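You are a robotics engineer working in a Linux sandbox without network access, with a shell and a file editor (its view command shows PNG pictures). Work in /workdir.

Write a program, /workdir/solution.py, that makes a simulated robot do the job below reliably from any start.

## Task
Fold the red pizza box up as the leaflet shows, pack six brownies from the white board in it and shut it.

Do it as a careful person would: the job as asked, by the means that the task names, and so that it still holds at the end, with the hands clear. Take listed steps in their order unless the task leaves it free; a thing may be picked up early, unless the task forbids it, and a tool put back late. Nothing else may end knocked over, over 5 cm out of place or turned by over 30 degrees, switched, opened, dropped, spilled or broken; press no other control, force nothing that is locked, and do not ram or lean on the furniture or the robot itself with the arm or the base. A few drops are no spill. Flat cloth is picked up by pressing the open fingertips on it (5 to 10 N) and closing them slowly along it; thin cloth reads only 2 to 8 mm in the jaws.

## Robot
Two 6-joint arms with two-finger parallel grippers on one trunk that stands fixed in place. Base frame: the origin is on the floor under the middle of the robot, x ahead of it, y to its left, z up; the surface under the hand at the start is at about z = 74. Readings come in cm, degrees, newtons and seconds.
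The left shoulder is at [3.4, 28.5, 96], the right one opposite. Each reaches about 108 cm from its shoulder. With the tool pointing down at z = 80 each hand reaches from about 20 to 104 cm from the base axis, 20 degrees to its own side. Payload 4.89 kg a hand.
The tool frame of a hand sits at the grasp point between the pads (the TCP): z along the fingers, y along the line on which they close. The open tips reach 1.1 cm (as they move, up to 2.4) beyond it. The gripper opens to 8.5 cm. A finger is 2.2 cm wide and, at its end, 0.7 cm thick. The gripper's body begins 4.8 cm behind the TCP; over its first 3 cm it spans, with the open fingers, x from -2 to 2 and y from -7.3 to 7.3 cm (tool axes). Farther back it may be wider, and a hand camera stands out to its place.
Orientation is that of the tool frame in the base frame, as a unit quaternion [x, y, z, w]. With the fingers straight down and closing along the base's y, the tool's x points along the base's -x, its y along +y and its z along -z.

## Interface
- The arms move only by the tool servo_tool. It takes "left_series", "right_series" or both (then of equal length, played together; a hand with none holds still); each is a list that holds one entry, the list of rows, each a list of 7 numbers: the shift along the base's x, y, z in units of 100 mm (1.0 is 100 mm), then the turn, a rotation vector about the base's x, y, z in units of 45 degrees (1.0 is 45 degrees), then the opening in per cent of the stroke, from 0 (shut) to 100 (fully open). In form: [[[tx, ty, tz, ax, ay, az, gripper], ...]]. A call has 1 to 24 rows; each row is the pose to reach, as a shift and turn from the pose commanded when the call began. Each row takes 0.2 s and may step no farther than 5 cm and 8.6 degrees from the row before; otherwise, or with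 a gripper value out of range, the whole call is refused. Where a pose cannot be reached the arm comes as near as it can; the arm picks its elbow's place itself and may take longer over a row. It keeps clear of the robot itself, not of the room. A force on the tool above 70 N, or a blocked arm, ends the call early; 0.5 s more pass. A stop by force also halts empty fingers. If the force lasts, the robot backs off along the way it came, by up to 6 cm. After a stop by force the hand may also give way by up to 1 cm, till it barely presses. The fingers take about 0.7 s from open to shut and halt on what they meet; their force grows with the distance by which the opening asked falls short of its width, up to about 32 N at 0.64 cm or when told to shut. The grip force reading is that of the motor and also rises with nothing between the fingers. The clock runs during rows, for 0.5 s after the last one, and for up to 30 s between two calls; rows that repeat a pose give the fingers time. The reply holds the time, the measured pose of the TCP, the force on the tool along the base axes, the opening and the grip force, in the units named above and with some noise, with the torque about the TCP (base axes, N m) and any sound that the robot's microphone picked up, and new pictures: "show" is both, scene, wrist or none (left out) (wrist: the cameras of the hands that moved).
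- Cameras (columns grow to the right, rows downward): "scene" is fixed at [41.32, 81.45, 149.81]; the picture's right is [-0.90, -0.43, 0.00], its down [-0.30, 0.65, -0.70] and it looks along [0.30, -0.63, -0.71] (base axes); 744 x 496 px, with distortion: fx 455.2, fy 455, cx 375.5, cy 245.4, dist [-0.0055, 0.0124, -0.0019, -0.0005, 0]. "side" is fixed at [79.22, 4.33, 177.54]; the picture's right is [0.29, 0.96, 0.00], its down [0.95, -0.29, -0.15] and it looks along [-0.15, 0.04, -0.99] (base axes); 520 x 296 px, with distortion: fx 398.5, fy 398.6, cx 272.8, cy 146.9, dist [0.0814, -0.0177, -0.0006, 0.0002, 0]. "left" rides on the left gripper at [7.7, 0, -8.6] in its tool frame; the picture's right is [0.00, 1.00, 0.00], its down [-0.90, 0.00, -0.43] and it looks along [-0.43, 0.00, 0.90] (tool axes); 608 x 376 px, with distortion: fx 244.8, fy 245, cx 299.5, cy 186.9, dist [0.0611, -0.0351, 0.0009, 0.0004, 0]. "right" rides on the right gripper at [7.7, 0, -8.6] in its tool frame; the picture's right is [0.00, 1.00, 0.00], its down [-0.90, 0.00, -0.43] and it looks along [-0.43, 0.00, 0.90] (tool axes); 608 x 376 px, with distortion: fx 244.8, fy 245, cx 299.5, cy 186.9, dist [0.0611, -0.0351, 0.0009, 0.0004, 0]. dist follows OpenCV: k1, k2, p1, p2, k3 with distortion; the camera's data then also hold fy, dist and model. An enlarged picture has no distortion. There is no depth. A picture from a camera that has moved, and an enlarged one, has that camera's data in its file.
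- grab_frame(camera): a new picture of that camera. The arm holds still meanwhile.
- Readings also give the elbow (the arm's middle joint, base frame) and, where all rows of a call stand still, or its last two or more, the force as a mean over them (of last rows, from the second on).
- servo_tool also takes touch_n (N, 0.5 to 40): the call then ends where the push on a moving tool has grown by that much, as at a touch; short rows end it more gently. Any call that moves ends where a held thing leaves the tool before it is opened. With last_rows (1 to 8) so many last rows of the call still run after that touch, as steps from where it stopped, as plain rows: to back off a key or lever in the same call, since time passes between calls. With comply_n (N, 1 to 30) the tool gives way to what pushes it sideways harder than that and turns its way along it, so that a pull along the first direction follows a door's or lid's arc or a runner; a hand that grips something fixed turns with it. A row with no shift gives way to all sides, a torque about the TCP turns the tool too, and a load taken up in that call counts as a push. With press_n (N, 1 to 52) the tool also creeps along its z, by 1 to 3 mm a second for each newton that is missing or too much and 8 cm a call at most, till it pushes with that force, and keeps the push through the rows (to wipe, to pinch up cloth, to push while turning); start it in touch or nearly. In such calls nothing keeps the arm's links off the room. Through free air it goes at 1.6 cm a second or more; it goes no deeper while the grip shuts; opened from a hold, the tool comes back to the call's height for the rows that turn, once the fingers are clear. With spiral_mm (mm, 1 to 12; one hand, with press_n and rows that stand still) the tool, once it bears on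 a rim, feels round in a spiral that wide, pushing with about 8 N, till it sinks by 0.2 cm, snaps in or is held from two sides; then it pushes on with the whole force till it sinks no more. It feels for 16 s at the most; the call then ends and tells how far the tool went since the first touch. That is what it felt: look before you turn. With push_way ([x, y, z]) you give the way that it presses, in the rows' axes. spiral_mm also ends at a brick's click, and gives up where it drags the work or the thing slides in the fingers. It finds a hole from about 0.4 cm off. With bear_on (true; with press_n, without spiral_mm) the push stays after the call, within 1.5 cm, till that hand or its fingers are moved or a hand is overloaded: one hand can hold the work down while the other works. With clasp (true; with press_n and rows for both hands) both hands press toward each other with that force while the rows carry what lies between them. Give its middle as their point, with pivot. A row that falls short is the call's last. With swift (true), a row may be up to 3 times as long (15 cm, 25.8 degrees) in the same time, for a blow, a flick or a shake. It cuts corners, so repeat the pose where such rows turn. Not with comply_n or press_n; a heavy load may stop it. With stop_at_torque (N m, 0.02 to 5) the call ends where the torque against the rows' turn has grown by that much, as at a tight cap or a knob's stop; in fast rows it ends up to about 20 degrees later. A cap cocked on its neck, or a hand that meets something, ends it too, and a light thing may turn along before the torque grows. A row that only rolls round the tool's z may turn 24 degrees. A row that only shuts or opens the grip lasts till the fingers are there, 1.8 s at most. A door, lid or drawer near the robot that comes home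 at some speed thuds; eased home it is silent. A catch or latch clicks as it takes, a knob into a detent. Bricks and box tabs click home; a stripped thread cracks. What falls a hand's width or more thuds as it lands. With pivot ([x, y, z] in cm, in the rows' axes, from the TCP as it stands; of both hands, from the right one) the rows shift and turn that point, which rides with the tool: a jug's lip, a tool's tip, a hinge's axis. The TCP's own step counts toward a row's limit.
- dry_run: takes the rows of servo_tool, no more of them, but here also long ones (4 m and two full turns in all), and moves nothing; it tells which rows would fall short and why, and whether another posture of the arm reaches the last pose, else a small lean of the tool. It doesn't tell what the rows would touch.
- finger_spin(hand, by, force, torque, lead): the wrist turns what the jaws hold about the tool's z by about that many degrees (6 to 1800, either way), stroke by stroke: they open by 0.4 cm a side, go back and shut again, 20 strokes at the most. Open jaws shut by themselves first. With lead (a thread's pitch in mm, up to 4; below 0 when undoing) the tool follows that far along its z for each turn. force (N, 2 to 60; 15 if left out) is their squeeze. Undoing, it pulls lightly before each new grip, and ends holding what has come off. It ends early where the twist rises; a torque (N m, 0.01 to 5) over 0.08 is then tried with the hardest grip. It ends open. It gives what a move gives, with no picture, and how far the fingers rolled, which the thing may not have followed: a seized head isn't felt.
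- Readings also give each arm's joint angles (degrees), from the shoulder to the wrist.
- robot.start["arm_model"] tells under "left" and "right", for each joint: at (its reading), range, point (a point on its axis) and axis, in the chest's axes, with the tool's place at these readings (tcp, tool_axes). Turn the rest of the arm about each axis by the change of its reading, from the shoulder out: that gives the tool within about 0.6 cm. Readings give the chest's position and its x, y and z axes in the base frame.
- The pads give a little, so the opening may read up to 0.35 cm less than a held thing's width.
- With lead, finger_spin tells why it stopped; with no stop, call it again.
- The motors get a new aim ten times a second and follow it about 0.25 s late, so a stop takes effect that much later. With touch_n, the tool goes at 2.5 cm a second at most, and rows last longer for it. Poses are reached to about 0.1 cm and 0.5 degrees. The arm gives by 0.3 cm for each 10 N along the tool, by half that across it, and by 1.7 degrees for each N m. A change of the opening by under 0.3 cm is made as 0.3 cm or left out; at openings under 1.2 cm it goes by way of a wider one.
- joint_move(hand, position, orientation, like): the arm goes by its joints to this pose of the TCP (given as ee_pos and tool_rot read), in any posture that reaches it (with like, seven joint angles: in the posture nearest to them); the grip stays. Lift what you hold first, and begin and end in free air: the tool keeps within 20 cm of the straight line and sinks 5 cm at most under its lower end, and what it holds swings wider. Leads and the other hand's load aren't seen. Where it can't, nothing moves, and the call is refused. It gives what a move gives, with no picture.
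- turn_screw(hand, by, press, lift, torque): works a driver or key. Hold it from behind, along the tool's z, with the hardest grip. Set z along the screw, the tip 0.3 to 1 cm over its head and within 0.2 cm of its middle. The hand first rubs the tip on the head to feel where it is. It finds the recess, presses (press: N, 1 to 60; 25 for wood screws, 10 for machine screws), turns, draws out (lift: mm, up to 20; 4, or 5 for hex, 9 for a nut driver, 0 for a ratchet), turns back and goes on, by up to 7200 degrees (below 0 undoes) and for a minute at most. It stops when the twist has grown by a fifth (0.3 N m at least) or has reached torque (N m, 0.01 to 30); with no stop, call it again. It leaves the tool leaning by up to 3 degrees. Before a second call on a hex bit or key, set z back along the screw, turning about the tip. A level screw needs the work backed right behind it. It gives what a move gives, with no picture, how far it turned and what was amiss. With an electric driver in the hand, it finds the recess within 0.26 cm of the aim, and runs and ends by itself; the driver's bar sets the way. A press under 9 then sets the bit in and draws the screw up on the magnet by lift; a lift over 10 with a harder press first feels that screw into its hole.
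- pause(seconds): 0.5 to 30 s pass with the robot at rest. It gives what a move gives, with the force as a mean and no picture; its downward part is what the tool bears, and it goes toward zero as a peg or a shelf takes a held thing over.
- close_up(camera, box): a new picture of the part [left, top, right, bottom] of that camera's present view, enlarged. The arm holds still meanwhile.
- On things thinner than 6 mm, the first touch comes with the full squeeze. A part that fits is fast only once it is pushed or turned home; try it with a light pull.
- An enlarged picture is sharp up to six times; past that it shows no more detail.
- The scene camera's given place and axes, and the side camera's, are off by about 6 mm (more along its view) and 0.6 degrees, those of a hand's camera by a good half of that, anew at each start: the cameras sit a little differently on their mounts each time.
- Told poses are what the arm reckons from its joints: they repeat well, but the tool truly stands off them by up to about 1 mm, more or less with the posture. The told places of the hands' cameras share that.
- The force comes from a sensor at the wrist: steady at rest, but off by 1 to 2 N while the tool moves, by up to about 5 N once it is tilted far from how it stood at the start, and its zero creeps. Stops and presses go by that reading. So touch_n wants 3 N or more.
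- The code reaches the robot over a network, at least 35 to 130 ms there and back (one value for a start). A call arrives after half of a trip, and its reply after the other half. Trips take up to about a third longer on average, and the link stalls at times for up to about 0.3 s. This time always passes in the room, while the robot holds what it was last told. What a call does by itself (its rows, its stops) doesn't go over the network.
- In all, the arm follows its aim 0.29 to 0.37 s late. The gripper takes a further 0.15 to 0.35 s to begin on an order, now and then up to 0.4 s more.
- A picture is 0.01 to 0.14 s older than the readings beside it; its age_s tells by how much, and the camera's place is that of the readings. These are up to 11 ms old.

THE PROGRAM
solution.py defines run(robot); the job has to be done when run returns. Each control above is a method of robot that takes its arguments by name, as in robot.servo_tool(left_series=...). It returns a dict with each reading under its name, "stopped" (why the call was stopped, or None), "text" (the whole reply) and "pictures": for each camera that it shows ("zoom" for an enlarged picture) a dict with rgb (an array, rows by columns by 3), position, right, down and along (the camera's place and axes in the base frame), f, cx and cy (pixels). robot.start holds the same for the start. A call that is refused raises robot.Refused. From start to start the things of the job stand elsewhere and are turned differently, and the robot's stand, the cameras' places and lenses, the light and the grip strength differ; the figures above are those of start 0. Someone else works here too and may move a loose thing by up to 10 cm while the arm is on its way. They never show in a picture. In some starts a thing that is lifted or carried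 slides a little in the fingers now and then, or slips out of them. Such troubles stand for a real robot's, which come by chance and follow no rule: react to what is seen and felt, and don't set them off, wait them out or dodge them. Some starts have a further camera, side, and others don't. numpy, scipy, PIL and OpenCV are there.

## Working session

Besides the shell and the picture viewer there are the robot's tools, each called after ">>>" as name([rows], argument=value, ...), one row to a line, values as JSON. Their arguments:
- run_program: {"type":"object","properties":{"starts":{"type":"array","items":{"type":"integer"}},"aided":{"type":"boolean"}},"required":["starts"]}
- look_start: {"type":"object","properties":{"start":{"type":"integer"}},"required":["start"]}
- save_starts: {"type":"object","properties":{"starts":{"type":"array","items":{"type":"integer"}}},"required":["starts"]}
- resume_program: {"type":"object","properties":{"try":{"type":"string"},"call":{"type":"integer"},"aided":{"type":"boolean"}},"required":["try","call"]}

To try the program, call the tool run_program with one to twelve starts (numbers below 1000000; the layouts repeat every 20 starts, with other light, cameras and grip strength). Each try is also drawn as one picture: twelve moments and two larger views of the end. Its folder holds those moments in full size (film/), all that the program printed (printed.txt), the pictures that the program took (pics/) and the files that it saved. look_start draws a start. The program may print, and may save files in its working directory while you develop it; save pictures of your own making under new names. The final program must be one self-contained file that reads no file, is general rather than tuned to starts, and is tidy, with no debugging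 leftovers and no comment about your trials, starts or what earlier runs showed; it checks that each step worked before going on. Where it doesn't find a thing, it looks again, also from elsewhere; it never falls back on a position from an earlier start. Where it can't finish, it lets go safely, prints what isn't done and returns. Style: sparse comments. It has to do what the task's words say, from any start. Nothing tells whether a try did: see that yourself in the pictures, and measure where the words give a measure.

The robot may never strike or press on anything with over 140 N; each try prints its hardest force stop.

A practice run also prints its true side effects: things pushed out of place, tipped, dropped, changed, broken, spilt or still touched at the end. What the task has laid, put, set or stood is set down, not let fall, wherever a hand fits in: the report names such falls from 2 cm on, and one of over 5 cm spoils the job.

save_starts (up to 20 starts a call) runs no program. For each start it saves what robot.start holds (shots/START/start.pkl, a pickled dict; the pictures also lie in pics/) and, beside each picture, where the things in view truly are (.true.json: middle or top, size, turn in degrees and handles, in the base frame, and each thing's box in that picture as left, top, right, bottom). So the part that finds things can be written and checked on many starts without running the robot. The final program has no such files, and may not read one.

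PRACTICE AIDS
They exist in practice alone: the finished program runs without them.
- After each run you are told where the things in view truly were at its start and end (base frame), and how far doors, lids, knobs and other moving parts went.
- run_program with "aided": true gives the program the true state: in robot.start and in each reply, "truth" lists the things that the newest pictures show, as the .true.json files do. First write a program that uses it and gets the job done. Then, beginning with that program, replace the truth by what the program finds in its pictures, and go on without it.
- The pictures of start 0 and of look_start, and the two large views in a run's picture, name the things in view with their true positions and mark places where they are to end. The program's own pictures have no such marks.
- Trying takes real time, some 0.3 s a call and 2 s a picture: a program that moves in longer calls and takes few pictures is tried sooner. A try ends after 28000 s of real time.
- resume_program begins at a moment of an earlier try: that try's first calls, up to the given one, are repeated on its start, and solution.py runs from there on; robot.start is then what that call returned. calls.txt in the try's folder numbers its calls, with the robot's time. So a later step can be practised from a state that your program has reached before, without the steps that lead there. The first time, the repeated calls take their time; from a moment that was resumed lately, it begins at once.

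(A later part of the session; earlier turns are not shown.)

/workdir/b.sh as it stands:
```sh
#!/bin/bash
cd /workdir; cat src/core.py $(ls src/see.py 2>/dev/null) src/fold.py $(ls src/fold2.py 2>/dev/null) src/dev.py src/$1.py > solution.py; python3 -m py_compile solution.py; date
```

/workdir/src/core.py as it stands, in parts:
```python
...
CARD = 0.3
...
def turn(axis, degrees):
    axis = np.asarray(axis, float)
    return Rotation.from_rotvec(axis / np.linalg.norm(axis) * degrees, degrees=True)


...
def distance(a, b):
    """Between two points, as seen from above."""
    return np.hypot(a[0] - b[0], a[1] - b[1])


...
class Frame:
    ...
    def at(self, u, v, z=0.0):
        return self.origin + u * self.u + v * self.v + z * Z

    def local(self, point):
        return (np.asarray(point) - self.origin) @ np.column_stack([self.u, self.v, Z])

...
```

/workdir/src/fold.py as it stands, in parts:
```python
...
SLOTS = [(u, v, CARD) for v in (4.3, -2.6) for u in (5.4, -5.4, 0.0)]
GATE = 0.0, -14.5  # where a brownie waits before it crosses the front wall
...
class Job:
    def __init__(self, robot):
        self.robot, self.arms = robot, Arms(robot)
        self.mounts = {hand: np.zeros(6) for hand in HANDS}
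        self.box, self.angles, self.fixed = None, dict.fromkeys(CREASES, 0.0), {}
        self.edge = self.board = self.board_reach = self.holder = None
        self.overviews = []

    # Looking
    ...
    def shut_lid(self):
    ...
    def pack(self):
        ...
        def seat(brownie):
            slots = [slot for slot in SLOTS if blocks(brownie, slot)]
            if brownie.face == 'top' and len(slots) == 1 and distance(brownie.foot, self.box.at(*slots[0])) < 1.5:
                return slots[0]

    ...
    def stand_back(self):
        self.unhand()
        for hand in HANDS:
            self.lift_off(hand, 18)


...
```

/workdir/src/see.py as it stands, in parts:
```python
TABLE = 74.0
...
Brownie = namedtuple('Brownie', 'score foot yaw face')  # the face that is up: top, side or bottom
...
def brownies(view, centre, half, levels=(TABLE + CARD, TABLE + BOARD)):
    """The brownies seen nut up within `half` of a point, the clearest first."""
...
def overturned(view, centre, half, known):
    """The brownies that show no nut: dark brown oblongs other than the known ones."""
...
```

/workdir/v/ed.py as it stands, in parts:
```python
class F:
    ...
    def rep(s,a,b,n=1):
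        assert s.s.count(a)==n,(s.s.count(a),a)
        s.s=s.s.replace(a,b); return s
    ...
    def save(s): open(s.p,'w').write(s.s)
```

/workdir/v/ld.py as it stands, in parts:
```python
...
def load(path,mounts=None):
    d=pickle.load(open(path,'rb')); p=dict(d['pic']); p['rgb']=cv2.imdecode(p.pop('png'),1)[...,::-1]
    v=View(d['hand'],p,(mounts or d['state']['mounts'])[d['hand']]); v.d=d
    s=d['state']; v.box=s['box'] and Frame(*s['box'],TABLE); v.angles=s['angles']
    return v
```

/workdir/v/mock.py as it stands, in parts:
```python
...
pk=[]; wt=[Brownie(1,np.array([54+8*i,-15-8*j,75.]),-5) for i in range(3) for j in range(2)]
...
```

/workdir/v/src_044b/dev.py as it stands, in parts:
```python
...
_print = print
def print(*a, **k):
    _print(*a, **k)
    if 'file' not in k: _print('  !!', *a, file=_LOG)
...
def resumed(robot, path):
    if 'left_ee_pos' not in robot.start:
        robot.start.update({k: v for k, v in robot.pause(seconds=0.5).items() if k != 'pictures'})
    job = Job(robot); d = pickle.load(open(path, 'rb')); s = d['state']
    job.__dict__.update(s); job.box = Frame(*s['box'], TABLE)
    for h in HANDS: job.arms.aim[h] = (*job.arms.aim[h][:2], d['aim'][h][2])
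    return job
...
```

```bash
cd /workdir && sed -n 450,880p src/fold.py
```

```text
        closing = [astride(opening, 0.3, np.interp(opening, [1, 2.5, 3.6, 4.7, 5.2, 8], [2, 2.2, 2.8, 3.5, 3.5, 2.4]))
                   for opening in np.linspace(7, 1, 14)]
        arms.move('right', *closing, *[(*astride(1, 0.2, 2)[:2], 0.0)] * 3)
        self.log('pinched', 'right')
        p, leaning, _ = pose(hinge + 5.6 * box.u - 0.5 * out + 6.4 * Z, turn(box.v, 6) * upright(box.u, out, -15))
        arms.move('left', finger('left', 6, -5, 5), finger('left', 6, -4.5, 8), (p + 1.5 * Z, leaning, 0.0), (p, leaning, 0.0))
        self.log('pinched', 'right')
        self.snap('pinched', hinge)
        arms.clicks = 0
        arms.press('right', 25, 6, bear_on=True)
        self.log('bearing', 'right')
        if not 0.6 < arms.opening('right') < 1.8:
            raise Failed('the two walls did not come together')
        arms.move('left', arms.shifted('left', -1.8 * Z), step=0.45, touch_n=5)
        for _ in range(4):
            arms.press('left', 52, 8)
            self.log('pressed', 'left')
            if arms.clicks >= 2 and arms.tip('left')[2] < TABLE + WALL + 0.3:
                break
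        arms.press('left', 45, 4)
        arms.move('left', arms.shifted('left', 4 * Z), finger('left', 3, -12, 10))

    def latch_front(self):
        for _ in range(5):
            try:
                self.roll_inner_wall()
            except Failed as trouble:
                print(f'inner wall: {trouble}')
            if self.arms.clicks:
                self.fixed = LATCHED
                self.angles.update(LATCHED)
                return
            for hand in HANDS:
                self.lift_off(hand, 11)
            self.angles.update(top=12.0, inner=55.0)
            self.approach('right', self.stance(OVER_FRONT))
            self.look(OVER_FRONT, 'front', 'inner')
            self.hold('left', 6.5, 30, 20, OVER_FRONT)
        raise Failed('the tabs did not click home')

    def fold_lid_flaps(self):
        def wing(sign, attempt):
            box = self.box
            self.fold_flap(f'{SIDES[sign]} wing', box.at(sign * WING_U, 24, CARD / 2), sign * box.u, box.u, WING, 20, 110, 0.5)

        def flap(attempt):
            box = self.box
            self.fold_flap('flap', box.at(0, LID_V + LID_LENGTH, CARD / 2), box.v, box.v, FLAP, 20, 178 + 2 * attempt, 5)

        goal = self.work_place(15.8)
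        self.drag('right', goal)
        self.approach('left', self.stance(OVER_LID), 12)
        self.look(OVER_FLOOR)
        self.shift_box('right', goal, OVER_FLOOR)
        self.hold('right', 18, 45, 30, OVER_LID)
        # the wings are left splayed, so that they wedge the lid shut
        for sign in SIDES:
            self.fold(f'{SIDES[sign]} wing', 45, OVER_LID._replace(u=8 * sign, v=29, height=20), lambda attempt: wing(sign, attempt))
        self.fold('flap', 95, OVER_FLAP, flap)

    # The lid

    def lid_point(self, wall, lid, radius=LID_LENGTH):
        """A point of the lid's middle line, with the back wall and the lid at these angles to the table."""
        return self.box.at(0, END_V + WALL * cosd(wall) + radius * cosd(lid), CARD / 2 + WALL * sind(wall) + radius * sind(lid))

    def outside(self, angle):
        return sind(angle) * self.box.v - cosd(angle) * Z

    def behind_lid(self, angle, radius=None):
        """The left fingertips against the lid's outer face, when it stands at this angle to the table."""
        q = upright(-self.box.u, self.box.v, np.interp(angle, [40, 170], [50, 8]))
        point = self.lid_point(min(angle, 90), angle, radius or np.interp(angle, [20, 85], [16.5, 11]))
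        return pose(point + CARD / 2 * self.outside(angle) - q.apply([1.1, 0, 0]), q)

    def beyond_lid(self, angle, height):
        p, q, opening = self.behind_lid(angle)
        return p + 7 * self.box.v + height * Z, q, opening

    def lift_lid(self):
        """Lifts the lid by its flap, so that it stays up far enough for a finger to get under it."""
        arms, box = self.arms, self.box

        def on_flap(a, opening=0.0, depth=1.3):
            lid = a + min(a / 4, 4)
            along = cosd(lid + 100) * box.v + sind(lid + 100) * Z
            return pose(self.lid_point(a, lid) + depth * along, upright(box.v, -box.v, lid + 10), opening)

        self.approach('left', on_flap(0, 4.0, 5.5), 6)
        arms.move('left', on_flap(0, 4.0), on_flap(0, 2.5), on_flap(0, 1.0), on_flap(0))
        arms.grip('left', 0)
        arms.move('left', *map(on_flap, np.linspace(0, 55, 10)[1:]), *[on_flap(55)] * 15)
        self.log('lid lifted', 'left')
        held = arms.opening('left') > 0.12
        arms.move('left', *map(on_flap, np.linspace(49, 22, 5)), *[on_flap(22, 3.0)] * 4, on_flap(22, 3.0, 7))
        return held

    def raise_lid(self):
        arms = self.arms
        for _ in range(3):
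            if self.angles['back'] < 12:
                self.lift_off('right')
                self.hold('right', -3, 22, 35, OVER_FLAP)
                if not self.lift_lid():
                    self.look(OVER_FLAP._replace(height=26), 'back')
                    continue
            arms.move('left', self.beyond_lid(6, 17), self.beyond_lid(6, 1), *map(self.behind_lid, np.linspace(6, 122, 17)))
            self.log('lid up', 'left')
            arms.wait(6)
            arms.move('left', *map(self.behind_lid, np.linspace(110, 40, 8)), self.beyond_lid(40, 3), self.beyond_lid(25, 22))
            self.lift_off('right')
            self.angles.update(back=39.0, lid=12.0)
            self.look(OVER_FLOOR, 'back')
            if self.angles['back'] >= 28:
                return
        raise Failed('the back wall would not come up')

    def on_wing(self, angle, offset, radius=12.0):
        """A corner of the shut right fingers beside the near wing, `offset` out from its crease."""
        box = self.box
        q = upright(cosd(20) * box.v - sind(20) * box.u, -0.6 * box.u - 0.8 * box.v, 35)
        point = self.lid_point(90, angle, radius) - (WING_U + offset) * box.u - 2.2 * self.outside(angle)
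        return pose(point - q.apply([-1.1, -PAD, 0]), q)

    def at_corner(self, angle, inset, twist=29, radius=12.0):
        """One left finger behind the lid, `inset` from its far edge; the twist brings the other round to the far wing."""
        box, opening = self.box, 4.8
        q = turn(cosd(angle) * box.v + sind(angle) * Z, -twist) * self.behind_lid(angle)[1]
        point = self.lid_point(90, angle, radius) + (WING_U - inset) * box.u + CARD / 2 * self.outside(angle)
        return pose(point - q.apply([1.1, 0, 0]), q, opening, opening / 2)

    def lower_lid(self):
        """Tips the lid forward, squeezes both wings in between the walls and presses it; tells whether it went home."""
        arms, behind, corner = self.arms, self.behind_lid, self.at_corner

        def wings(angle, offset):
            radius = np.interp(angle, [115, 140], [12, 12.7])
            return {'left': corner(angle, 4.2 - offset, radius=radius), 'right': self.on_wing(angle, offset, radius)}

        def aside(u, v, height):
            return pose(self.box.at(u, v, height), self.on_wing(112, 0)[1])

        low = min(25, max(6, self.angles['back'] - 12))
        self.close_in(lambda: arms.move('left', self.beyond_lid(low, 17), self.beyond_lid(low, 1)), OVER_FLOOR)
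        arms.move('right', aside(-17, -4, 16))
        arms.move('left', *map(behind, np.linspace(low, 100, 14)), behind(106, 12))
        self.log('lid up', 'left')
        arms.move('left', corner(108, 7, 0), corner(110, 2.3, 0), corner(112, 2.3), step=2.5)
        self.snap('cradled', self.lid_point(90, 120, 8))
        arms.move('right', self.on_wing(112, 4), self.on_wing(112, 1.9))
        arms.together(*[wings(112, offset) for offset in (1.4, 0.9, 0.4, -0.1, -0.5, -0.8)])
        self.log('squeezed', 'left')
        self.log('squeezed', 'right')
        self.snap('squeezed', self.lid_point(90, 120, 8))
        arms.together(*[wings(angle, -0.8) for angle in range(116, 157, 4)])
        self.log('carried', 'left')
        self.log('carried', 'right')
        self.snap('carried', self.lid_point(90, 120, 8))
        arms.together(wings(156, 0.5), wings(156, 1.9))
        arms.move('right', self.on_wing(156, 4, 12.7), aside(-15, -12, 12), aside(-10, -24, 18))
        arms.move('left', corner(150, 2.3, 0, 12.7), corner(150, 7, 0, 13), behind(150, 13.5))
        self.snap('over', self.lid_point(90, 120, 8))
        arms.move('left', *[behind(angle, 13.5) for angle in (156, 160, 163, 166, 169, 172, 176, 180)], touch_n=15)
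        self.log('lid down', 'left')
        arms.press('left', 12, 6)
        self.log('pressed', 'left')
        self.snap('pressed', self.lid_point(90, 120, 8))
        arms.wait(3)
        home = arms.tip('left')[2] < TABLE + WALL + 0.5
        arms.move('left', arms.shifted('left', 3 * Z), step=0.75)
        return home

    def shut_lid(self):
        for _ in range(3):
            before, home = dict(self.angles), self.lower_lid()
            self.angles.update(SHUT)
            self.approach('left', self.stance(OVER_TOP), 22)
            self.arms.wait(3)
            if home and self.locate(self.view('left'), share=0.75) and self.angles['back'] + self.angles['lid'] > 177:
                return
            self.angles = before
            self.look(OVER_FLOOR, 'back', 'lid')
        raise Failed('the lid does not stay shut')

    # Packing

    def is_packed(self, brownie):
        u, v, _ = self.box.local(brownie.foot)
        return abs(u) < SIDE_U - 1 and abs(v) < END_V - 1

    def find_packed(self):
        view = self.look(OVER_FLOOR)
        seen = brownies(view, self.box.origin, 11, [TABLE + CARD])
        packed = list(filter(self.is_packed, seen + overturned(view, self.box.origin, 11, seen)))
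        note('packed', [(round(float(b.score), 2), b.face, self.box.local(b.foot)[:2].round(1).tolist()) for b in packed])
        return packed

    def find_waiting(self, count):
        """The brownies outside the box, of which there should be this many; the nearest first."""
        gate, waiting = self.box.at(*GATE), []
        for dx, dy in ((1, 0), (-7, 8), (9, -8), (-7, -8), (9, 8)) if count > 0 else ():
            self.approach('right', pose(self.board + [dx, dy, 20], upright(Y), STROKE))
            view = self.view('right')
            seen = brownies(view, view.eye + 8 * X, 28)
            waiting = [b for b in seen if not self.is_packed(b)]
            if len(waiting) < count:
                waiting += [b for b in overturned(view, (self.board + gate) / 2, 18, seen)
                            if not self.is_packed(b) and min(distance(b.foot, p) for p in (self.board, gate)) < 12]
            note('waiting', [(round(float(b.score), 2), b.face, self.box.local(b.foot).round(1).tolist()) for b in waiting])
            if waiting:
                break
        return sorted(waiting, key=lambda b: distance(b.foot, gate))

    def gripping(self, brownie, others):
        """The hand's turn, its slide along the brownie and its opening that leave most room for the fingers."""
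        def hand(angle):
            return upright(turn(Z, self.box.yaw + angle).apply(Y))

        def worth(way):
            angle, slide, opening = way
            fingers = brownie.foot + hand(angle).apply([(x - slide, side * y, 0) for x in (-1.1, 0, 1.1) for side in (-1, 1)
                                                        for y in np.linspace(2.5, opening / 2 + 1.35, 4)])
            u, v, _ = np.abs(self.box.local(fingers)).T
            gaps = [np.minimum(9.4 - u, 9.2 - v) if self.is_packed(brownie) else np.maximum(u - 9.9, v - 10.3)]
            gaps += [np.abs(turn(Z, -b.yaw).apply(fingers - b.foot)[:, :2]).max(1) - BROWNIE / 2 for b in others]
            return min(np.min(gaps), 0.35) - 0.2 * abs(slide) - 0.2 * (WIDE - opening) - abs(angle) / 1000

        period, turns = {'top': (90, [0, -90, 90]), 'side': (180, [0]), 'bottom': (90, [0, 90])}[brownie.face]
        angles = (brownie.yaw - self.box.yaw + 45) % period - 45 + np.array(turns)
        angle, slide, opening = max(itertools.product(angles, (0, -0.5, 0.5, -1, 1), (WIDE, 5.4)), key=worth)
        return hand(angle), slide, opening

    def hover(self, brownie, others):
        """Brings the open hand over a brownie, and after it if it is moved. Returns it and the hand's slide along it."""
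        for _ in range(5):
            q, _, _ = self.gripping(brownie, others)
            # with the camera right above it, no wall hides it and its level does not matter
            self.approach('right', pose(np.append(brownie.foot[:2], TABLE + 12) - q.apply([6, 0, 0]), q, WIDE))
            view = self.view('right')
            near = brownies(view, brownie.foot, 13)
            near += overturned(view, brownie.foot, 7, near) if brownie.face != 'top' else []
            near = [b for b in near if all(distance(b.foot, other.foot) > 2.5 for other in others)]
            if not near:
                break
            before, brownie = brownie, min(near, key=lambda b: distance(b.foot, brownie.foot))
            note('over', brownie.score, brownie.face, brownie.foot, brownie.foot - before.foot, brownie.yaw)
            if distance(brownie.foot, before.foot) > (2 if brownie.face == 'top' else 1):
                continue
            q, slide, opening = self.gripping(brownie, others)
            self.arms.move('right', pose(np.append(brownie.foot[:2], TABLE + 7) - q.apply([slide, 0, 0]), q, opening))
            seen = self.nuts_below(self.view('right'), TABLE + BOARD / 2)
            note('hover', slide, opening, [np.round(n, 2) for n in seen if abs(n[1]) < 2])
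            if brownie.face != 'top' or any(abs(x - slide) < 1.2 and abs(y) < 0.5 for x, y in seen):
                return brownie, slide
        raise Failed('the brownie is gone')

    def nuts_below(self, view, level):
        """Where the nuts of brownies at this level appear from the right fingertips: toward the camera, and across."""
        (_, q), tip = self.arms.measured('right'), self.arms.tip('right')
        return [q.inv().apply(view.on_level(nut, level + BROWNIE_HEIGHT) - tip)[:2] for nut in nuts(view, tip, 5.5, level)]

    def nut_in_hand(self, view, slide):
        """How far toward the camera the nut between the fingers appears; it does so the more, the lower it hangs."""
        seen = self.nuts_below(view, self.arms.tip('right')[2] - GRIP_HEIGHT)
        note('nut', [np.round(n, 2) for n in seen if abs(n[1]) < 2])
        return max((x - slide for x, y in seen if abs(y) < 0.8 and -1.5 < x - slide < 3.4), default=np.inf)

    def squeeze(self, around):
        """Closes on a brownie just hard enough to hold it; `around` gives the hand's pose for an opening."""
        for opening in SQUEEZES:
            self.arms.move('right', around(5.0))
            self.arms.play({'right': [around(opening)] * 4})
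            self.log('brownie', 'right')
            if self.arms.opening('right') < 4.27:
                break
        return opening

    def pick(self):
        """Feels for what the brownie under the hand stands on, and grips it just above that. Returns that point."""
        arms = self.arms
        (_, q, wide), tip = arms.aim['right'], arms.tip('right')
        arms.move('right', pose(np.append(tip[:2], TABLE - 0.4), q, wide), step=0.5, touch_n=3)
        self.log('ground', 'right')
        ground = np.append(tip[:2], arms.tip('right')[2])
        if ground[2] > TABLE + BOARD + 0.6:
            raise Failed('no room for the fingers')
        arms.move('right', pose(ground + 0.3 * Z, q, wide))
        self.squeeze(lambda opening: pose(ground + GRIP_HEIGHT * Z, q, opening))
        return ground

    def carry(self, brownie, slide, place):
        """Takes the gripped brownie just clear of the front wall and sets it down at a point of the box's frame."""
        arms, squeeze, start = self.arms, self.arms.aim['right'][2], self.box.local(brownie.foot)[:2]
        seated, sag = min(self.nut_in_hand(self.view('right'), slide), 0.2), 0.0

        def bring(u, v, height=5.8, step=2.5, **options):
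            """Goes on after a slide in the fingers, higher by as much."""
            nonlocal sag
            for _ in range(4):
                q, slid = upright(self.box.v if brownie.face == 'top' else -self.box.u), False
                goal = pose(self.box.at(u, v, height + GRIP_HEIGHT + sag) - q.apply([slide, 0, 0]), q, squeeze)
                rise = goal[0][2] - arms.aim['right'][0][2]
                try:
                    arms.move('right', *[arms.shifted('right', up * Z) for up in (min(1, rise), rise) if rise > 0.2], goal,
                              step=step, **options)
                except Slipped:
                    note('slid', arms.reading['time'], self.box.local(arms.tip('right')))
                    slid = True
                view = self.view('right')
                lower = self.nut_in_hand(view, slide) - seated if brownie.face == 'top' else 0
                if lower > 1.3:
                    break
                sag = max(0, 1.25 * lower)
                if not slid:
                    return view
            arms.carrying = lower <= 1.3
            raise Failed('it slipped from the fingers')

        arms.carrying = True
        bring(*start if self.is_packed(brownie) or brownie.face != 'top' else GATE)
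        for _ in range(3):
            before = self.box
            if not self.locate(bring(*place[:2]), share=0.45) or self.box.apart(before) < 1.2:
                break
        bring(*place[:2], place[2] + 0.05, 0.5, touch_n=3)
        self.log('set', 'right')
        if arms.tip('right')[2] > TABLE + place[2] + GRIP_HEIGHT + sag + 1.2:
            raise Failed('something is in the way')
        arms.carrying = False
        arms.grip('right', 5.6)
        arms.move('right', arms.shifted('right', 6.5 * Z), step=3)

    def roll_over(self, place, height):
        """Turns the brownie at this place on the board, its middle this high, by a quarter toward the box."""
        def leaning(lean, up, opening, back=0.0):
            q = upright(-self.box.u, self.box.v, lean)
            return pose(self.box.at(*place) + up * Z + q.apply([0, 0, 0.6 - back]), q, opening)

        arms, low = self.arms, 3.95 - height
        arms.move('right', leaning(-28, height, WIDE, 6), leaning(-28, height, WIDE), step=1.5)
        self.snap('before', self.box.at(*place))
        squeeze = self.squeeze(lambda opening: leaning(-28, height, opening))
        arms.move('right', leaning(-28, 3.3, squeeze), leaning(50, 3.3, squeeze), leaning(50, low, squeeze), step=0.5)
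        self.log('rolled', 'right')
        self.snap('rolled', self.box.at(*place))
        arms.grip('right', WIDE)
        arms.move('right', leaning(50, low, WIDE, 6), leaning(0, 10, WIDE), step=2.5)

    def pack(self):
        def blocks(brownie, slot):
            half = BROWNIE / 2 * (abs(cosd(brownie.yaw - self.box.yaw)) + abs(sind(brownie.yaw - self.box.yaw)))
            return (np.abs(self.box.local(brownie.foot) - slot)[:2] < half + np.array([2.3, 3.4])).all()

        def seat(brownie):
            slots = [slot for slot in SLOTS if blocks(brownie, slot)]
            if brownie.face == 'top' and len(slots) == 1 and distance(brownie.foot, self.box.at(*slots[0])) < 1.5:
                return slots[0]

        def others(brownie):
            return [b for b in packed + waiting if b is not brownie]

        def places(brownie, others):
            """Where it can go: to a free slot, or else, to be turned nut up, to a free place on the board."""
            if brownie.face == 'top':
                return [slot for slot in SLOTS if not any(blocks(other, slot) for other in others)]
            return [self.box.local(point) for point in vacated
                    if self.box.local(point)[1] < -20.5 and all(distance(point, other.foot) > 6 for other in others)]

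        filled, vacated = set(), []
        for _ in range(24):
            packed = self.find_packed()
            filled &= set(map(seat, packed))
            if len(filled) == len(SLOTS):
                return
            waiting = self.find_waiting(len(SLOTS) - len(packed))
            # one that fell into the box is taken up again and set down properly
            loose = [b for b in packed + waiting if seat(b) not in filled and places(b, others(b))]
            if not loose:
                break
            try:
                brownie, slide = self.hover(loose[0], others(loose[0]))
                for place in places(brownie, others(loose[0]))[:1]:
                    vacated.append(self.pick())
                    self.carry(brownie, slide, place)
                    if brownie.face == 'top':
                        filled.add(place)
                    else:
                        self.roll_over(place, BROWNIE / 2 if brownie.face == 'side' else 1.45)
            except Failed as trouble:
                print(f'brownie: {trouble}')
                self.unhand()
        raise Failed(f'only {len(filled)} brownies are in their places')

    def unhand(self):
        """Opens the right hand, having set down in front of the box what is still in it."""
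        arms = self.arms
        (_, q, opening), carrying, arms.carrying = arms.aim['right'], arms.carrying, False
        if carrying:
            self.lift_off('right')
            arms.move('right', pose(self.box.at(*GATE, 7), q, opening), step=2.5)
            arms.move('right', pose(self.box.at(*GATE, GRIP_HEIGHT), q, opening), step=0.4, touch_n=3)
        if opening in SQUEEZES:
            arms.grip('right', 5.6)
        self.lift_off('right')

    def stand_back(self):
        self.unhand()
        for hand in HANDS:
            self.lift_off(hand, 18)


def run(robot):
    job = Job(robot)
    stages = [('finding the box', job.survey), ('measuring it', job.calibrate), ('side walls', job.fold_walls),
              ('ears', job.fold_ears), ('front wall', job.raise_front), ('inner wall and tabs', job.latch_front),
              ('wings and flap of the lid', job.fold_lid_flaps), ('back wall', job.raise_lid),
              ('packing six brownies', job.pack), ('shutting the lid', job.shut_lid)]
    try:
        while stages:
            stages[0][1]()
            stages.pop(0)
        print('The box is folded, packed with six brownies and shut.')
    except (Failed, robot.Refused) as trouble:
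        print(f"Stopped: {trouble}. Not done: {', '.join(name for name, _ in stages)}.")
    try:
        job.stand_back()
    except (Failed, robot.Refused) as trouble:
        print(f'The hands could not be drawn clear: {trouble}')
```

```bash
cd /workdir && cat src/dev.py src/m0.py src/p1.py v/mock.py v/ld.py v/ed.py v/t_lump.py
```

```text
import os, pickle, time, traceback
np.set_printoptions(precision=2, suppress=True, linewidth=200)
_LOG = open('log.txt', 'w', buffering=1)
START = int(re.search(r'start(\d+)', os.getcwd()).group(1))
_NAMES = {'left side': 'near wall', 'right side': 'far wall', 'left front ear': 'near front ear', 'right front ear': 'far front ear', 'left back ear': 'near back ear', 'right back ear': 'far back ear', 'front wall': 'front', 'wall top': 'top', 'inner wall': 'inner', 'back wall': 'back', 'lid': 'lid', 'left lid wing': 'near wing', 'right lid wing': 'far wing', 'lid flap': 'flap'}
def _abbr(n): return ''.join(w[0] for w in n.split()).upper() + ('g' if 'wing' in n else '') if ' ' in n else n
def note(*a): print('   ', *[np.round(x, 2) if isinstance(x, (float, np.ndarray)) else x for x in a], file=_LOG)
_print = print
def print(*a, **k):
    _print(*a, **k)
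    if 'file' not in k: _print('  !!', *a, file=_LOG)
def _proj(c, P):
    d = np.asarray(P, float) - c['position']; z = max(d @ c['along'], 1e-3)
    return c['cx'] + c['f'] * (d @ c['right']) / z, c['cy'] + c['f'] * (d @ c['down']) / z
def _true(truth):
    T = {t['name']: t for t in truth or []}
    return T.get('red pizza box'), {_NAMES[k[14:]]: t['now'] for k, t in T.items() if k.startswith('red') and k[14:] in _NAMES and 'now' in t}
_Job = Job
class Job(_Job):
    snaps, cam, half, nview = True, 'scene', 17, 0
    def log(self, tag, hand):
        a = self.arms; b = self.box; r = a.reading; M = np.column_stack([b.u, b.v, Z])
        extra = [l[:100] for l in r['text'].split('\n')[1:] if 'heard' in l]
        print(f"{r['time']:.0f} {tag} {hand[0]} tip={b.local(a.tip(hand))} F={np.round(a.force(hand) @ M,1)} op={a.opening(hand)} gf={r[hand+'_finger_force']} oF={np.round(a.force(HANDS[hand=='left']) @ M,0)}", (r['stopped'] or '')[:60], *extra, file=_LOG)
    def view(self, hand):
        r = self.robot.grab_frame(camera=hand); p = r['pictures'][hand]; self.nview += 1
        v = View(hand, p, self.mounts[hand]); v.truth, v.n = r.get('truth'), self.nview
        q = dict(p); q['png'] = cv2.imencode('.png', q.pop('rgb')[..., ::-1])[1]
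        state = dict(box=self.box and (*self.box.origin[:2], self.box.yaw), angles=self.angles, fixed=self.fixed, mounts=self.mounts, edge=self.edge, board=self.board, board_reach=self.board_reach, holder=self.holder)
        pickle.dump(dict(hand=hand, pic=q, truth=v.truth, state=state, time=self.arms.reading['time'], aim={h: (a[0], a[1].as_quat(), a[2]) for h, a in self.arms.aim.items()}), open(f'view{self.nview:03d}.pkl', 'wb'))
        return v
    def compare(self, view, m, creases):
        b, ta = _true(view.truth)
        err = '' if b is None else f"err={m.box.origin[:2] - b['centre'][:2]} {m.box.yaw - b['yaw']:.1f}"
        ang = ' '.join(f"{_abbr(n)}={m.angles[n]:.0f}/{ta.get(n, float('nan')):.0f}" for n in CREASES if n in creases or abs(m.angles[n] - ta.get(n, m.angles[n])) > 5)
        print(f"{self.arms.reading['time']:.0f} look#{view.n} {view.hand[0]} {m.box.origin[:2]} {m.box.yaw:.1f} q={m.agreeing}/{m.expected}={m.agreeing / max(1, m.expected):.2f} d={m.doubt:.2f} {err} {ang}", file=_LOG)
    def snap(self, tag, P):
        if not self.snaps: return
        if not hasattr(self, 'cams'): self.cams = self.robot.start.get('pictures', {}).get(self.cam) or self.robot.grab_frame(camera=self.cam)['pictures'][self.cam]; self.nsnap = 0
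        c = self.cams; u, v = _proj(c, P); w = self.half * c['f'] / np.linalg.norm(P - c['position'])
        H, W = c['rgb'].shape[:2]; h = w * H / W; u = np.clip(u, w, W - w); v = np.clip(v, h, H - h)
        r = self.robot.close_up(camera=self.cam, box=[int(max(0, u - w)), int(max(0, v - h)), int(min(W, u + w)), int(min(H, v + h))])
        self.nsnap += 1
        cv2.imwrite(f"s{self.nsnap:02d}_{tag.replace(' ', '_')}.jpg", r['pictures']['zoom']['rgb'][..., ::-1])
        b, ta = _true(r.get('truth'))
        print(f"    [{self.nsnap}] {tag}:", ' '.join(f'{_abbr(n)}={a:.0f}' for n, a in ta.items() if n not in self.fixed), b and (b['centre'], b['yaw'], b['tilt']), file=_LOG)
    def stand_back(self):
        super().stand_back()
        if self.box: self.snap('end', self.box.at(0, 0, 3))

def resumed(robot, path):
    if 'left_ee_pos' not in robot.start:
        robot.start.update({k: v for k, v in robot.pause(seconds=0.5).items() if k != 'pictures'})
    job = Job(robot); d = pickle.load(open(path, 'rb')); s = d['state']
    job.__dict__.update(s); job.box = Frame(*s['box'], TABLE)
    for h in HANDS: job.arms.aim[h] = (*job.arms.aim[h][:2], d['aim'][h][2])
    return job
_run = run
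def run(robot):
    try: (globals().get('main') or _run)(robot)
    except Exception: print(traceback.format_exc()); raise


def main(robot):
    job = Job(robot); arms = job.arms
    for bx in ((47.5, 29.8, -5), (46.3, 28.5, 0), (46.5, 31.5, -8)):
        box = Frame(*bx, TABLE + 9); out = -box.v; hinge = box.at(0, -END_V, CARD / 2)
        for rlean in (12, 18):
            arms.move('left', pose(box.at(10, 10, 15), upright(box.u, out, -15)))
            arms.move('right', pose(hinge - 5 * box.u + 0.2 * out + 2 * Z, upright(box.v, -box.u, rlean), 0, -0.5))
            for u, lean, side in ((6, -15, 0), (7, -15, 0), (6, -15, 6), (6, -22, 0), (6, -8, 0), (6, -15, -6)):
                q = turn(box.v, side) * upright(box.u, out, lean)
                goal = pose(hinge + u * box.u - 0.5 * out + 4.6 * Z, q)
                rows = arms.route('left', [(goal[0] + 5 * Z, *goal[1:]), goal]); p0, q0, _ = arms.aim['left']
                r = robot.dry_run(left_series=[[[*map(float, (p - p0) / 10), *map(float, (q * q0.inv()).as_rotvec(degrees=True) / 45), 0.0] for p, q, _ in rows]])
                note(bx, rlean, u, lean, side, r['text'][:330].replace('\n', ' | '))
import sys,os,pickle
os.makedirs('/tmp/mock_start7',exist_ok=True); os.chdir('/tmp/mock_start7')
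exec(open('/workdir/solution.py').read())
class R:
    class Refused(Exception): pass
    def __init__(s):
        s.start=pickle.load(open('/workdir/shots/7/start.pkl','rb')); s.r={k:v for k,v in s.start.items()}; s.r.update(stopped=None,text=''); s.calls=0
    def pause(s,seconds): s.r=dict(s.r,time=s.r['time']+seconds,stopped=None,text=''); return s.r
    def servo_tool(s,**k):
        r=dict(s.r,stopped=None,text=''); s.calls+=1
        for h in HANDS:
            if h+'_series' not in k: continue
            rows=np.array(k[h+'_series'][0]); assert 1<=len(rows)<=24
            a=np.vstack([np.zeros(6),rows[:,:6]])
            assert np.linalg.norm(np.diff(a[:,:3],axis=0),axis=1).max()<=0.5,'step'
            Q=Rotation.from_rotvec(a[:,3:]*45,degrees=True); assert np.degrees((Q[1:]*Q[:-1].inv()).magnitude()).max()<=8.6,'turn'
            p,q,_=job.arms.aim[h]
            F=-np.array(k['push_way'])*k['press_n'] if 'press_n' in k else np.zeros(3)
            q=Q[-1]*q; al=q.apply(Z)
            r[h+'_ee_pos']=list(p+rows[-1,:3]*10+0.015*(F+(F@al)*al)); r[h+'_tool_rot']=list(q.as_quat()); r[h+'_opening']=max(0.0,rows[-1,6]*.085) or float(h=="right")
            r[h+'_force']=list(F); n=len(rows)
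        r['time']+=0.5+0.2*n
        if 'touch_n' in k: r['stopped']='touch'
        if k.get('press_n')==52: r['text']='x\n heard: click, click'
        s.r=r; return r
    def grab_frame(s,camera): return dict(pictures={camera:s.start['pictures'][camera]})
E={'inner':29,'front':45,'flap':100,'back':39,'lid':12}
robot=R(); job=Job(robot); job.snaps=False
def loc(view,*cs,share=0):
    for c in cs: job.angles[c]=E.get(c,90)
    return True
_h=[1]
hidden=lambda *a:np.array([job.box.at(u,v,.3) for u in (11,12,12.5) for v in (28,29,30)]) if _h and _h.pop() else []
job.locate=loc; job.view=lambda h:None
job.box=Frame(56,22,30,74); job.edge=40; job.board=np.array([60,-19,75.]); job.board_reach=-9.5
pk=[]; wt=[Brownie(1,np.array([54+8*i,-15-8*j,75.]),-5) for i in range(3) for j in range(2)]
job.find_packed=lambda:list(pk); job.find_waiting=lambda:list(wt)
def brownies(view,c,half,*a): return [Brownie(1,np.array([*c[:2],75.]),3)]
oc=job.carry; job.nuts_below=lambda *a:[np.array([0.1,0.1])]
def carry(slot,slide): oc(slot,slide); wt.pop(); pk.append(Brownie(1,job.box.at(*slot),0)); _print(slot)
job.carry=carry
orr=job.roll_inner_wall
def both():
    job.angles.update(front=50,top=12,inner=70); orr(); job.hold('left',6.5,30,20,OVER_FRONT); job.angles.update(front=45,top=6,inner=35); orr()
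job.roll_inner_wall=both
ll=job.lower_lid; job.lower_lid=lambda: ll() or True
ol=job.lift_lid; job.lift_lid=lambda: ol() or True
for f in (job.fold_walls,job.fold_ears,job.raise_front,job.latch_front,job.fold_lid_flaps,job.raise_lid,job.pack,job.shut_lid,job.stand_back):
    f(); _print(f.__name__,round(robot.r['time']),robot.calls)
import pickle,cv2,numpy as np,glob,sys
G={"note":lambda *a:print("   ",*a)}
exec(open('/workdir/src/core.py').read()+open('/workdir/src/see.py').read()+open('/workdir/src/fold.py').read(),G)
globals().update({k:v for k,v in G.items() if not k.startswith('__')})
np.set_printoptions(precision=2,suppress=True,linewidth=200)
def load(path,mounts=None):
    d=pickle.load(open(path,'rb')); p=dict(d['pic']); p['rgb']=cv2.imdecode(p.pop('png'),1)[...,::-1]
    v=View(d['hand'],p,(mounts or d['state']['mounts'])[d['hand']]); v.d=d
    s=d['state']; v.box=s['box'] and Frame(*s['box'],TABLE); v.angles=s['angles']
    return v
class F:
    def __init__(s,p): s.p='/workdir/src/'+p; s.s=open(s.p).read()
    def rep(s,a,b,n=1):
        assert s.s.count(a)==n,(s.s.count(a),a)
        s.s=s.s.replace(a,b); return s
    def between(s,a,b,new):
        i=s.s.index(a); j=s.s.index(b,i) if b else len(s.s); s.s=s.s[:i]+new+s.s[j:]; return s
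    def save(s): open(s.p,'w').write(s.s)
from ld import *
import re
Brownie = G['Brownie']
def brown_mask(view, known):
    r, g, b = (view.rgb / np.percentile(view.rgb, 95, (0, 1))).transpose(2, 0, 1)
    brown = ((g > 0.52 * r) & (g < 0.85 * r) & (b > 0.76 * g) & (g < 0.5)).astype(np.uint8)
    for brownie in known:
        corners = brownie.foot + turn(Z, brownie.yaw).apply(list(itertools.product((-2.45, 2.45), (-2.45, 2.45), (-0.5, 2.7))))
        cv2.fillConvexPoly(brown, cv2.convexHull(view.project(corners).round().astype(np.int32)), 0)
    return brown
def lumps(view, centre, half, known):
    pitch = 0.1
    grid = table_grid(centre, half, pitch) + 2.7 * Z
    brown = np.nan_to_num(view.sample(brown_mask(view, known), view.project(grid))) > 0.5
    brown = cv2.morphologyEx(brown.astype(np.uint8), cv2.MORPH_OPEN, cv2.getStructuringElement(cv2.MORPH_ELLIPSE, (15, 15)))
    found = []
    for outline in cv2.findContours(brown, cv2.RETR_EXTERNAL, cv2.CHAIN_APPROX_NONE)[0]:
        a, b, c, _ = corners = grid[0, 0] + pitch * np.pad(cv2.boxPoints(cv2.minAreaRect(outline))[:, ::-1], ((0, 0), (0, 1)))
        short, long = sorted([a - b, c - b], key=np.linalg.norm)
        fill = cv2.contourArea(outline) * pitch ** 2 / np.linalg.norm(np.cross(short, long))
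        found.append((corners.mean(0), np.linalg.norm(short), np.linalg.norm(long), fill, np.degrees(np.arctan2(long[1], long[0]))))
    return found
T=[0,0]
if __name__ == '__main__':
  for s in (13, 4, 9, 10, 15, 16, 17, 19, 1, 8, 12, 18):
    log = open(f'../runs/044_start{s}/log.txt').read()
    ns = [int(n) for n in re.findall(r'look#(\d+) r[^\n]*\n    packed', log)]
    for n in ns:
      for k, kind in ((n, 'box'), (n + 1, 'board')):
        try: v = load(f'../runs/044_start{s}/view{k:03d}.pkl')
        except FileNotFoundError: continue
        if v.hand != 'right' or n == ns[-1] and k > n and s != 13: continue
        centre, half = (v.box.origin, 11) if kind == 'box' else (v.d['state']['board'] + 4 * Y, 18)
        known = brownies(v, v.eye + 8 * X, 28)
        out = [f for f in lumps(v, centre, half, known) if f[1] > 1.9 and 3.3 < f[2] < 8]
        plain = [f for f in lumps(v, centre, half, []) if f[1] > 1.9 and 3.3 < f[2] < 8]
        inside = [b for b in known if np.abs(b.foot - centre)[:2].max() < half - 2]
        hit = sum(any(distance(b.foot, f[0]) < 2 for f in plain) for b in inside)
        if kind=='board': T[0]+=hit; T[1]+=len(inside)
        if out: print(s, k, kind, f'{hit}/{len(inside)}', [(v.box.local(f[0])[:2], np.array(f[1:])) for f in out])
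  print(T)
```

```bash
cd /workdir/v && cat > t_over.py <<'E'
from ld import *
import re
for k in (71,79):
    v=load(f'../runs/044_start13/view{k:03d}.pkl')
    seen=brownies(v,v.box.origin,11,[TABLE+CARD])
    print(k,'box yaw',v.box.yaw,[(b.face,v.box.local(b.foot)[:2],round(b.yaw,1)) for b in seen])
    for b in overturned(v,v.box.origin,11,seen): print('   ',b.face,round(b.score,2),v.box.local(b.foot),round(b.yaw,1), 'closing', turn(Z,b.yaw).apply(Y))
    for t in v.d['truth']:
        if 'brownie' in t['name']: print('   T',t['name'],v.box.local(t['centre']),t.get('yaw'),t.get('tilt'),t.get('size'))
for s in (13, 4, 9, 10, 15, 16, 17, 19, 1, 8, 12, 18):
    log = open(f'../runs/044_start{s}/log.txt').read()
    ns = [int(n) for n in re.findall(r'look#(\d+) r[^\n]*\n    packed', log)]
    for n in ns:
      for k, kind in ((n, 'box'), (n + 1, 'board')):
        try: v = load(f'../runs/044_start{s}/view{k:03d}.pkl')
        except FileNotFoundError: continue
        if v.hand != 'right' or n == ns[-1] and k > n and s != 13: continue
        if kind=='box':
            seen=brownies(v,v.box.origin,11,[TABLE+CARD]); out=overturned(v,v.box.origin,11,seen)
        else:
            board=v.d['state']['board']; gate=v.box.at(*GATE)
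            seen=brownies(v,v.eye+8*X,28); out=[b for b in overturned(v,(board+gate)/2,18,seen) if min(distance(b.foot,p) for p in (board,gate))<12]
        if out: print(s,k,kind,[(b.face,round(b.score,2),v.box.local(b.foot)[:2],round(b.yaw)) for b in out])
E
python3 t_over.py
```

```text
71 box yaw 0.07542586610652101 [('top', array([ 5.38, -2.62]), np.float64(0.0)), ('top', array([5.32, 4.07]), np.float64(0.0)), ('top', array([0.02, 4.16]), np.float64(-1.5)), ('top', array([-5.34,  4.17]), np.float64(0.0))]
    bottom 0.93 [-2.73 -3.63  0.3 ] 92.1 closing [-1.   -0.04  0.  ]
   T brownie [5.39 4.28 1.5 ] 90.0 0 [4.5, 4.5, 2.5]
   T brownie [-5.41  4.29  1.5 ] 90.0 0 [4.5, 4.5, 2.5]
   T brownie [-0.01  4.28  1.5 ] 90.0 0 [4.5, 4.5, 2.5]
   T brownie [ 5.38 -2.52  1.5 ] 90.0 0 [4.5, 4.5, 2.5]
   T brownie [-2.72 -3.61  1.5 ] -88.0 169 [4.5, 4.5, 2.5]
   T brownie [ 11.24 -32.33   2.2 ] 73.0 0 [4.5, 4.5, 2.5]
79 box yaw 0.027236757092093025 [('top', array([ 5.27, -2.64]), np.float64(0.0)), ('top', array([5.27, 4.01]), np.float64(1.5)), ('top', array([-0.02,  4.12]), np.float64(-1.5)), ('top', array([-5.4 ,  4.11]), np.float64(0.0))]
    side 0.91 [-7.75 -2.35  0.3 ] 180.0 closing [-0. -1.  0.]
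    bottom 0.95 [-3.1 -3.9  0.3] 90.0 closing [-1.  0.  0.]
   T brownie [5.32 4.28 1.5 ] 90.0 0 [4.5, 4.5, 2.5]
   T brownie [-5.48  4.28  1.5 ] 90.0 0 [4.5, 4.5, 2.5]
   T brownie [-0.08  4.28  1.5 ] 90.0 0 [4.5, 4.5, 2.5]
   T brownie [ 5.31 -2.52  1.5 ] 90.0 0 [4.5, 4.5, 2.5]
   T brownie [-2.99 -3.82  1.5 ] -88.0 169 [4.5, 4.5, 2.5]
   T brownie [-8.19 -2.51  2.5 ] 90.0 90 [4.5, 4.5, 2.5]
13 71 box [('bottom', np.float64(0.93), array([-2.73, -3.63]), 92)]
13 72 board [('bottom', np.float64(0.94), array([-2.56, -4.8 ]), 180)]
13 79 box [('side', np.float64(0.91), array([-7.75, -2.35]), 180), ('bottom', np.float64(0.95), array([-3.1, -3.9]), 90)]
13 80 board [('bottom', np.float64(0.93), array([-2.9 , -4.99]), 180)]
```

```bash
cd /workdir && grep -n "ground\|packed\|!!" runs/044_start13/log.txt | cut -c1-200 | tail -40; tail -22 runs/044_start13/calls.txt; python3 - <<'E'
import pickle
d=pickle.load(open('/workdir/runs/044_start13/view079.pkl','rb')); print(d['time'], d['state'].keys(), d['state']['box'], d['state']['board'], d['state']['holder'])
E
```

```text
25:  !! near wall: the edge slipped off the finger
110:    packed []
114:416 ground r tip=[ -2.46 -20.82   1.  ] F=[1.3 1.4 1.7] op=6.24 gf=0.1 oF=[ 1. -3. -4.] stopped in row 14 (right hand): the force on the tool change
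122:    packed [(0.74, [5.3, 4.0])]
126:439 ground r tip=[  5.29 -22.75   1.  ] F=[1.  0.5 1.6] op=6.19 gf=0.0 oF=[ 1. -2. -4.] stopped in row 14 (right hand): the force on the tool change
134:    packed [(0.73, [5.3, 4.1]), (0.48, [-5.5, 4.2])]
138:462 ground r tip=[ -4.38 -28.68   0.98] F=[0.7 0.2 1.3] op=6.24 gf=0.1 oF=[ 1. -2. -4.] stopped in row 14 (right hand): the force on the tool change
146:    packed [(0.75, [5.3, 4.1]), (0.71, [0.0, 4.1]), (0.57, [-5.4, 4.2])]
150:486 ground r tip=[  3.41 -30.47   0.99] F=[-0.3 -0.3  0. ] op=6.19 gf=0.1 oF=[ 1. -2. -3.] stopped in row 14 (right hand): the force on the tool change
158:    packed [(0.78, [5.3, -2.6]), (0.69, [5.3, 4.0]), (0.68, [0.1, 4.2]), (0.57, [-5.4, 4.2])]
162:509 ground r tip=[ 12.83 -24.34   1.01] F=[0.5 0.1 1.5] op=6.19 gf=0.2 oF=[ 1. -2. -4.] stopped in row 14 (right hand): the force on the tool change
166:  !! brownie: stopped in row 5 (right hand): the held thing left the tool; the commanded pose is now the measured one
169:    packed [(0.77, [5.3, -2.6]), (0.74, [5.3, 4.1]), (0.7, [-0.0, 4.2]), (0.57, [-5.4, 4.2])]
173:529 ground r tip=[ 11.19 -32.44   1.01] F=[0.3 0.3 1.6] op=6.19 gf=0.1 oF=[ 1. -2. -3.] stopped in row 14 (right hand): the force on the tool change
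180:  !! brownie: something is in the way
183:    packed [(0.76, [5.4, -2.6]), (0.73, [5.3, 4.1]), (0.69, [0.0, 4.1]), (0.6, [-5.3, 4.2])]
189:  !! Stopped: only 4 brownies are in their places. Not done: packing six brownies, shutting the lid.
322 536.6 s servo_tool
323 536.7 s grab_frame
324 538.8 s servo_tool
325 538.8 s grab_frame
326 541.6 s servo_tool
327 541.7 s grab_frame
328 542.8 s servo_tool
329 544.1 s servo_tool
330 545.1 s servo_tool
331 546.4 s servo_tool
332 546.4 s grab_frame
333 548.4 s servo_tool
334 548.4 s grab_frame
335 549.9 s servo_tool
336 549.9 s grab_frame
337 552.2 s servo_tool
338 552.3 s grab_frame
339 554.0 s servo_tool
340 554.0 s grab_frame
341 556.1 s servo_tool
342 556.1 s grab_frame
343 556.5 s close_up
546.4 dict_keys(['box', 'angles', 'fixed', 'mounts', 'edge', 'board', 'board_reach', 'holder']) (np.float64(47.98422300791044), np.float64(1.8184679225485558), np.float64(0.027236757092093025)) [ 52.1141171  -24.69432027  75.        ] None
```

```bash
cd /workdir && cat > /tmp/e.py <<'E'
import sys; sys.path.insert(0,'v')
from ed import F
f=F('fold.py')
f.rep("        self.overviews = []\n","        self.overviews, self.vacated, self.filled = [], [], set()\n")
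f.rep("for point in vacated\n","for point in self.vacated\n")
f.rep("        filled, vacated = set(), []\n","")
f.rep("            filled &= set","            self.filled &= set")
f.rep("if len(filled) == len(SLOTS)","if len(self.filled) == len(SLOTS)")
f.rep("seat(b) not in filled","seat(b) not in self.filled")
f.rep("                    vacated.append(","                    self.vacated.append(")
f.rep("                        filled.add(","                        self.filled.add(")
f.rep("{len(filled)}","{len(self.filled)}")
f.save()
s=open('src/dev.py').read().replace("holder=self.holder)","holder=self.holder, vacated=self.vacated, filled=self.filled)"); open('src/dev.py','w').write(s)
s=open('v/mock.py').read()
i=s.index("pk=[]"); j=s.index("orr=job")
s=s[:i]+'''pk=[]; wt=[Brownie(1,np.array([54+8*i,-15-8*j,75.]),-5,'top') for i in range(3) for j in range(2)]
wt[3]=wt[3]._replace(face='bottom')
job.find_packed=lambda:list(pk); job.find_waiting=lambda count:list(wt)
def brownies(view,c,half,*a): return [b for b in pk+wt if b.face=='top']
def overturned(view,c,half,*a): return [b for b in pk+wt if b.face!='top']
oc=job.carry; job.nuts_below=lambda *a:[np.array([0.1,0.1])]
def carry(b,slide,place):
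    oc(b,slide,place); wt[:]=[w for w in wt if w is not b]; _print(b.face,place)
    if b.face=='top': pk.append(Brownie(1,job.box.at(*place),0,'top'))
    else: wt.append(Brownie(1,job.box.at(*place),0,{'bottom':'side','side':'top'}[b.face]))
job.carry=carry
'''+s[j:]
s=s.replace("if 'touch_n' in k:","if k.get('touch_n',99)<20:")
open('v/mock.py','w').write(s)
E
python3 /tmp/e.py && ./b.sh m0 && python3 v/mock.py 2>&1 | tail -30
```

```text
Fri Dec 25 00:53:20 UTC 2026
fold_walls 103 48
fold_ears 151 72
raise_front 173 86
latch_front 249 125
fold_lid_flaps 330 167
raise_lid 370 182
top (5.4, 4.3, 0.3)
top (-5.4, 4.3, 0.3)
top (0.0, 4.3, 0.3)
bottom [  1.  -21.3  -0.4]
top (5.4, -2.6, 0.3)
top (-5.4, -2.6, 0.3)
side [  1.  -21.3  -0.4]
top (0.0, -2.6, 0.3)
pack 538 282
shut_lid 574 297
stand_back 575 298
```

```bash
cd /workdir && cat > src/p1.py <<'E'


def main(robot):
    job = resumed(robot, '/workdir/runs/044_start13/view079.pkl')
    job.vacated = [job.box.at(u, v, 1.0) for u, v in ((-2.46, -20.82), (5.29, -22.75), (-4.38, -28.68), (3.41, -30.47), (12.83, -24.34), (11.19, -32.44))]
    job.filled = set(SLOTS[:4])
    try:
        job.pack()
        job.shut_lid()
    except Failed as trouble:
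        print('FAILED', trouble)
    job.stand_back()
E
./b.sh p1
```

```text
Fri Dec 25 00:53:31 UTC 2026
```

>>> resume_program(try="044_start13", call=332, aided=true)

```text
start 13: the program ran to its end; ended at 776 s after 178 calls; force stops 0; side effects: none; picture: runs/047_start13/film.png
truly, at the start (base frame, cm): red pizza box middle [52.8, 15.4, 74.2], turned -17.0 degrees; brownie middle [45.3, -19.2, 76.2], turned 75.0 degrees; red pizza box inside top [52.9, 15.5, 74.3], turned -17.0 degrees; brownie middle [59.2, -30.5, 76.2], turned 73.0 degrees; brownie middle [43.6, -27.0, 76.2], turned 72.0 degrees; brownie middle [51.4, -28.7, 76.2], turned 82.0 degrees; brownie middle [53.1, -20.9, 76.2], turned 79.0 degrees; brownie middle [60.9, -22.7, 76.2], turned 80.0 degrees; leaflet middle [79.6, 7.1, 87.3], turned -93.0 degrees; red pizza box right side middle [64.4, 11.9, 74.2], turned to -0.0 degrees (shut 90.0, open 0.0); red pizza box right front ear middle [60.7, -0.3, 74.2], turned to -0.0 degrees (shut 90.0, open 0.0); red pizza box front wall middle [49.2, 3.3, 74.2], turned to 0.0 degrees (shut 90.0, open 0.0); red pizza box right back ear middle [67.9, 23.9, 74.2], turned to -0.0 degrees (shut 90.0, open 0.0); red pizza box wall top middle [48.4, 0.7, 74.2], turned to -0.0 degrees (shut 90.0, open 0.0); red pizza box inner wall middle [47.6, -1.9, 74.2], turned to -0.0 degrees (shut 90.0, open 0.0); red pizza box back wall middle [56.4, 27.4, 74.2], turned to 0.2 degrees (shut 90.0, open 0.0)
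truly, at the end (base frame, cm): red pizza box middle [48.3, 1.2, 74.1], turned -1.0 degrees; brownie middle [53.8, 5.4, 75.5], turned 89.0 degrees; red pizza box inside top [48.3, 1.4, 74.3], turned -1.0 degrees; brownie middle [43.0, 5.7, 75.5], turned 89.0 degrees; brownie middle [48.4, 5.6, 75.5], turned 89.0 degrees; brownie middle [53.8, -1.5, 75.5], turned 89.0 degrees; brownie middle [48.3, -1.3, 75.5], turned -1.0 degrees; brownie middle [43.0, -1.2, 75.5], turned 179.0 degrees; red pizza box lid middle [48.3, 1.7, 78.6], turned to 91.6 degrees (shut 90.0, open 0.0); red pizza box back wall middle [48.4, 11.4, 76.6], turned to 90.5 degrees (shut 90.0, open 0.0); red pizza box left back ear middle [41.4, 11.1, 76.6], turned to 90.1 degrees (shut 90.0, open 0.0); red pizza box left front ear middle [41.4, -8.5, 76.6], turned to 89.6 degrees (shut 90.0, open 0.0); red pizza box wall top middle [48.1, -8.6, 78.9], turned to 92.3 degrees (shut 90.0, open 0.0); red pizza box right back ear middle [55.4, 10.9, 76.6], turned to 91.4 degrees (shut 90.0, open 0.0); white board middle [52.2, -24.8, 74.5], turned -103.0 degrees; red pizza box left lid wing middle [39.0, 1.5, 76.7], turned to 87.8 degrees (shut 90.0, open 0.0)
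truly, parts that move: red pizza box right side turns from 90 (shut) to 0 (open) degrees: -0 at the start, -0 to 131 on the way, 89.4 at the end; red pizza box right front ear turns from 90 (shut) to 0 (open) degrees: -0 at the start, -0 to 137.8 on the way, 89.6 at the end; red pizza box front wall turns from 90 (shut) to 0 (open) degrees: 0 at the start, 0 to 93 on the way, 89.4 at the end; red pizza box right back ear turns from 90 (shut) to 0 (open) degrees: -0 at the start, -0 to 160.9 on the way, 91.4 at the end; red pizza box wall top turns from 90 (shut) to 0 (open) degrees: -0 at the start, -0.4 to 94.4 on the way, 92.3 at the end; red pizza box inner wall turns from 90 (shut) to 0 (open) degrees: -0 at the start, -0 to 123.8 on the way, 86.8 at the end; red pizza box back wall turns from 90 (shut) to 0 (open) degrees: 0.2 at the start, -0.4 to 90.5 on the way, 90.5 at the end; skinning box front clip turns from 0 (shut) to 90 (open) degrees: 0 at the start, 0 to 0 on the way, 0 at the end
brownie: it slipped from the fingers
```

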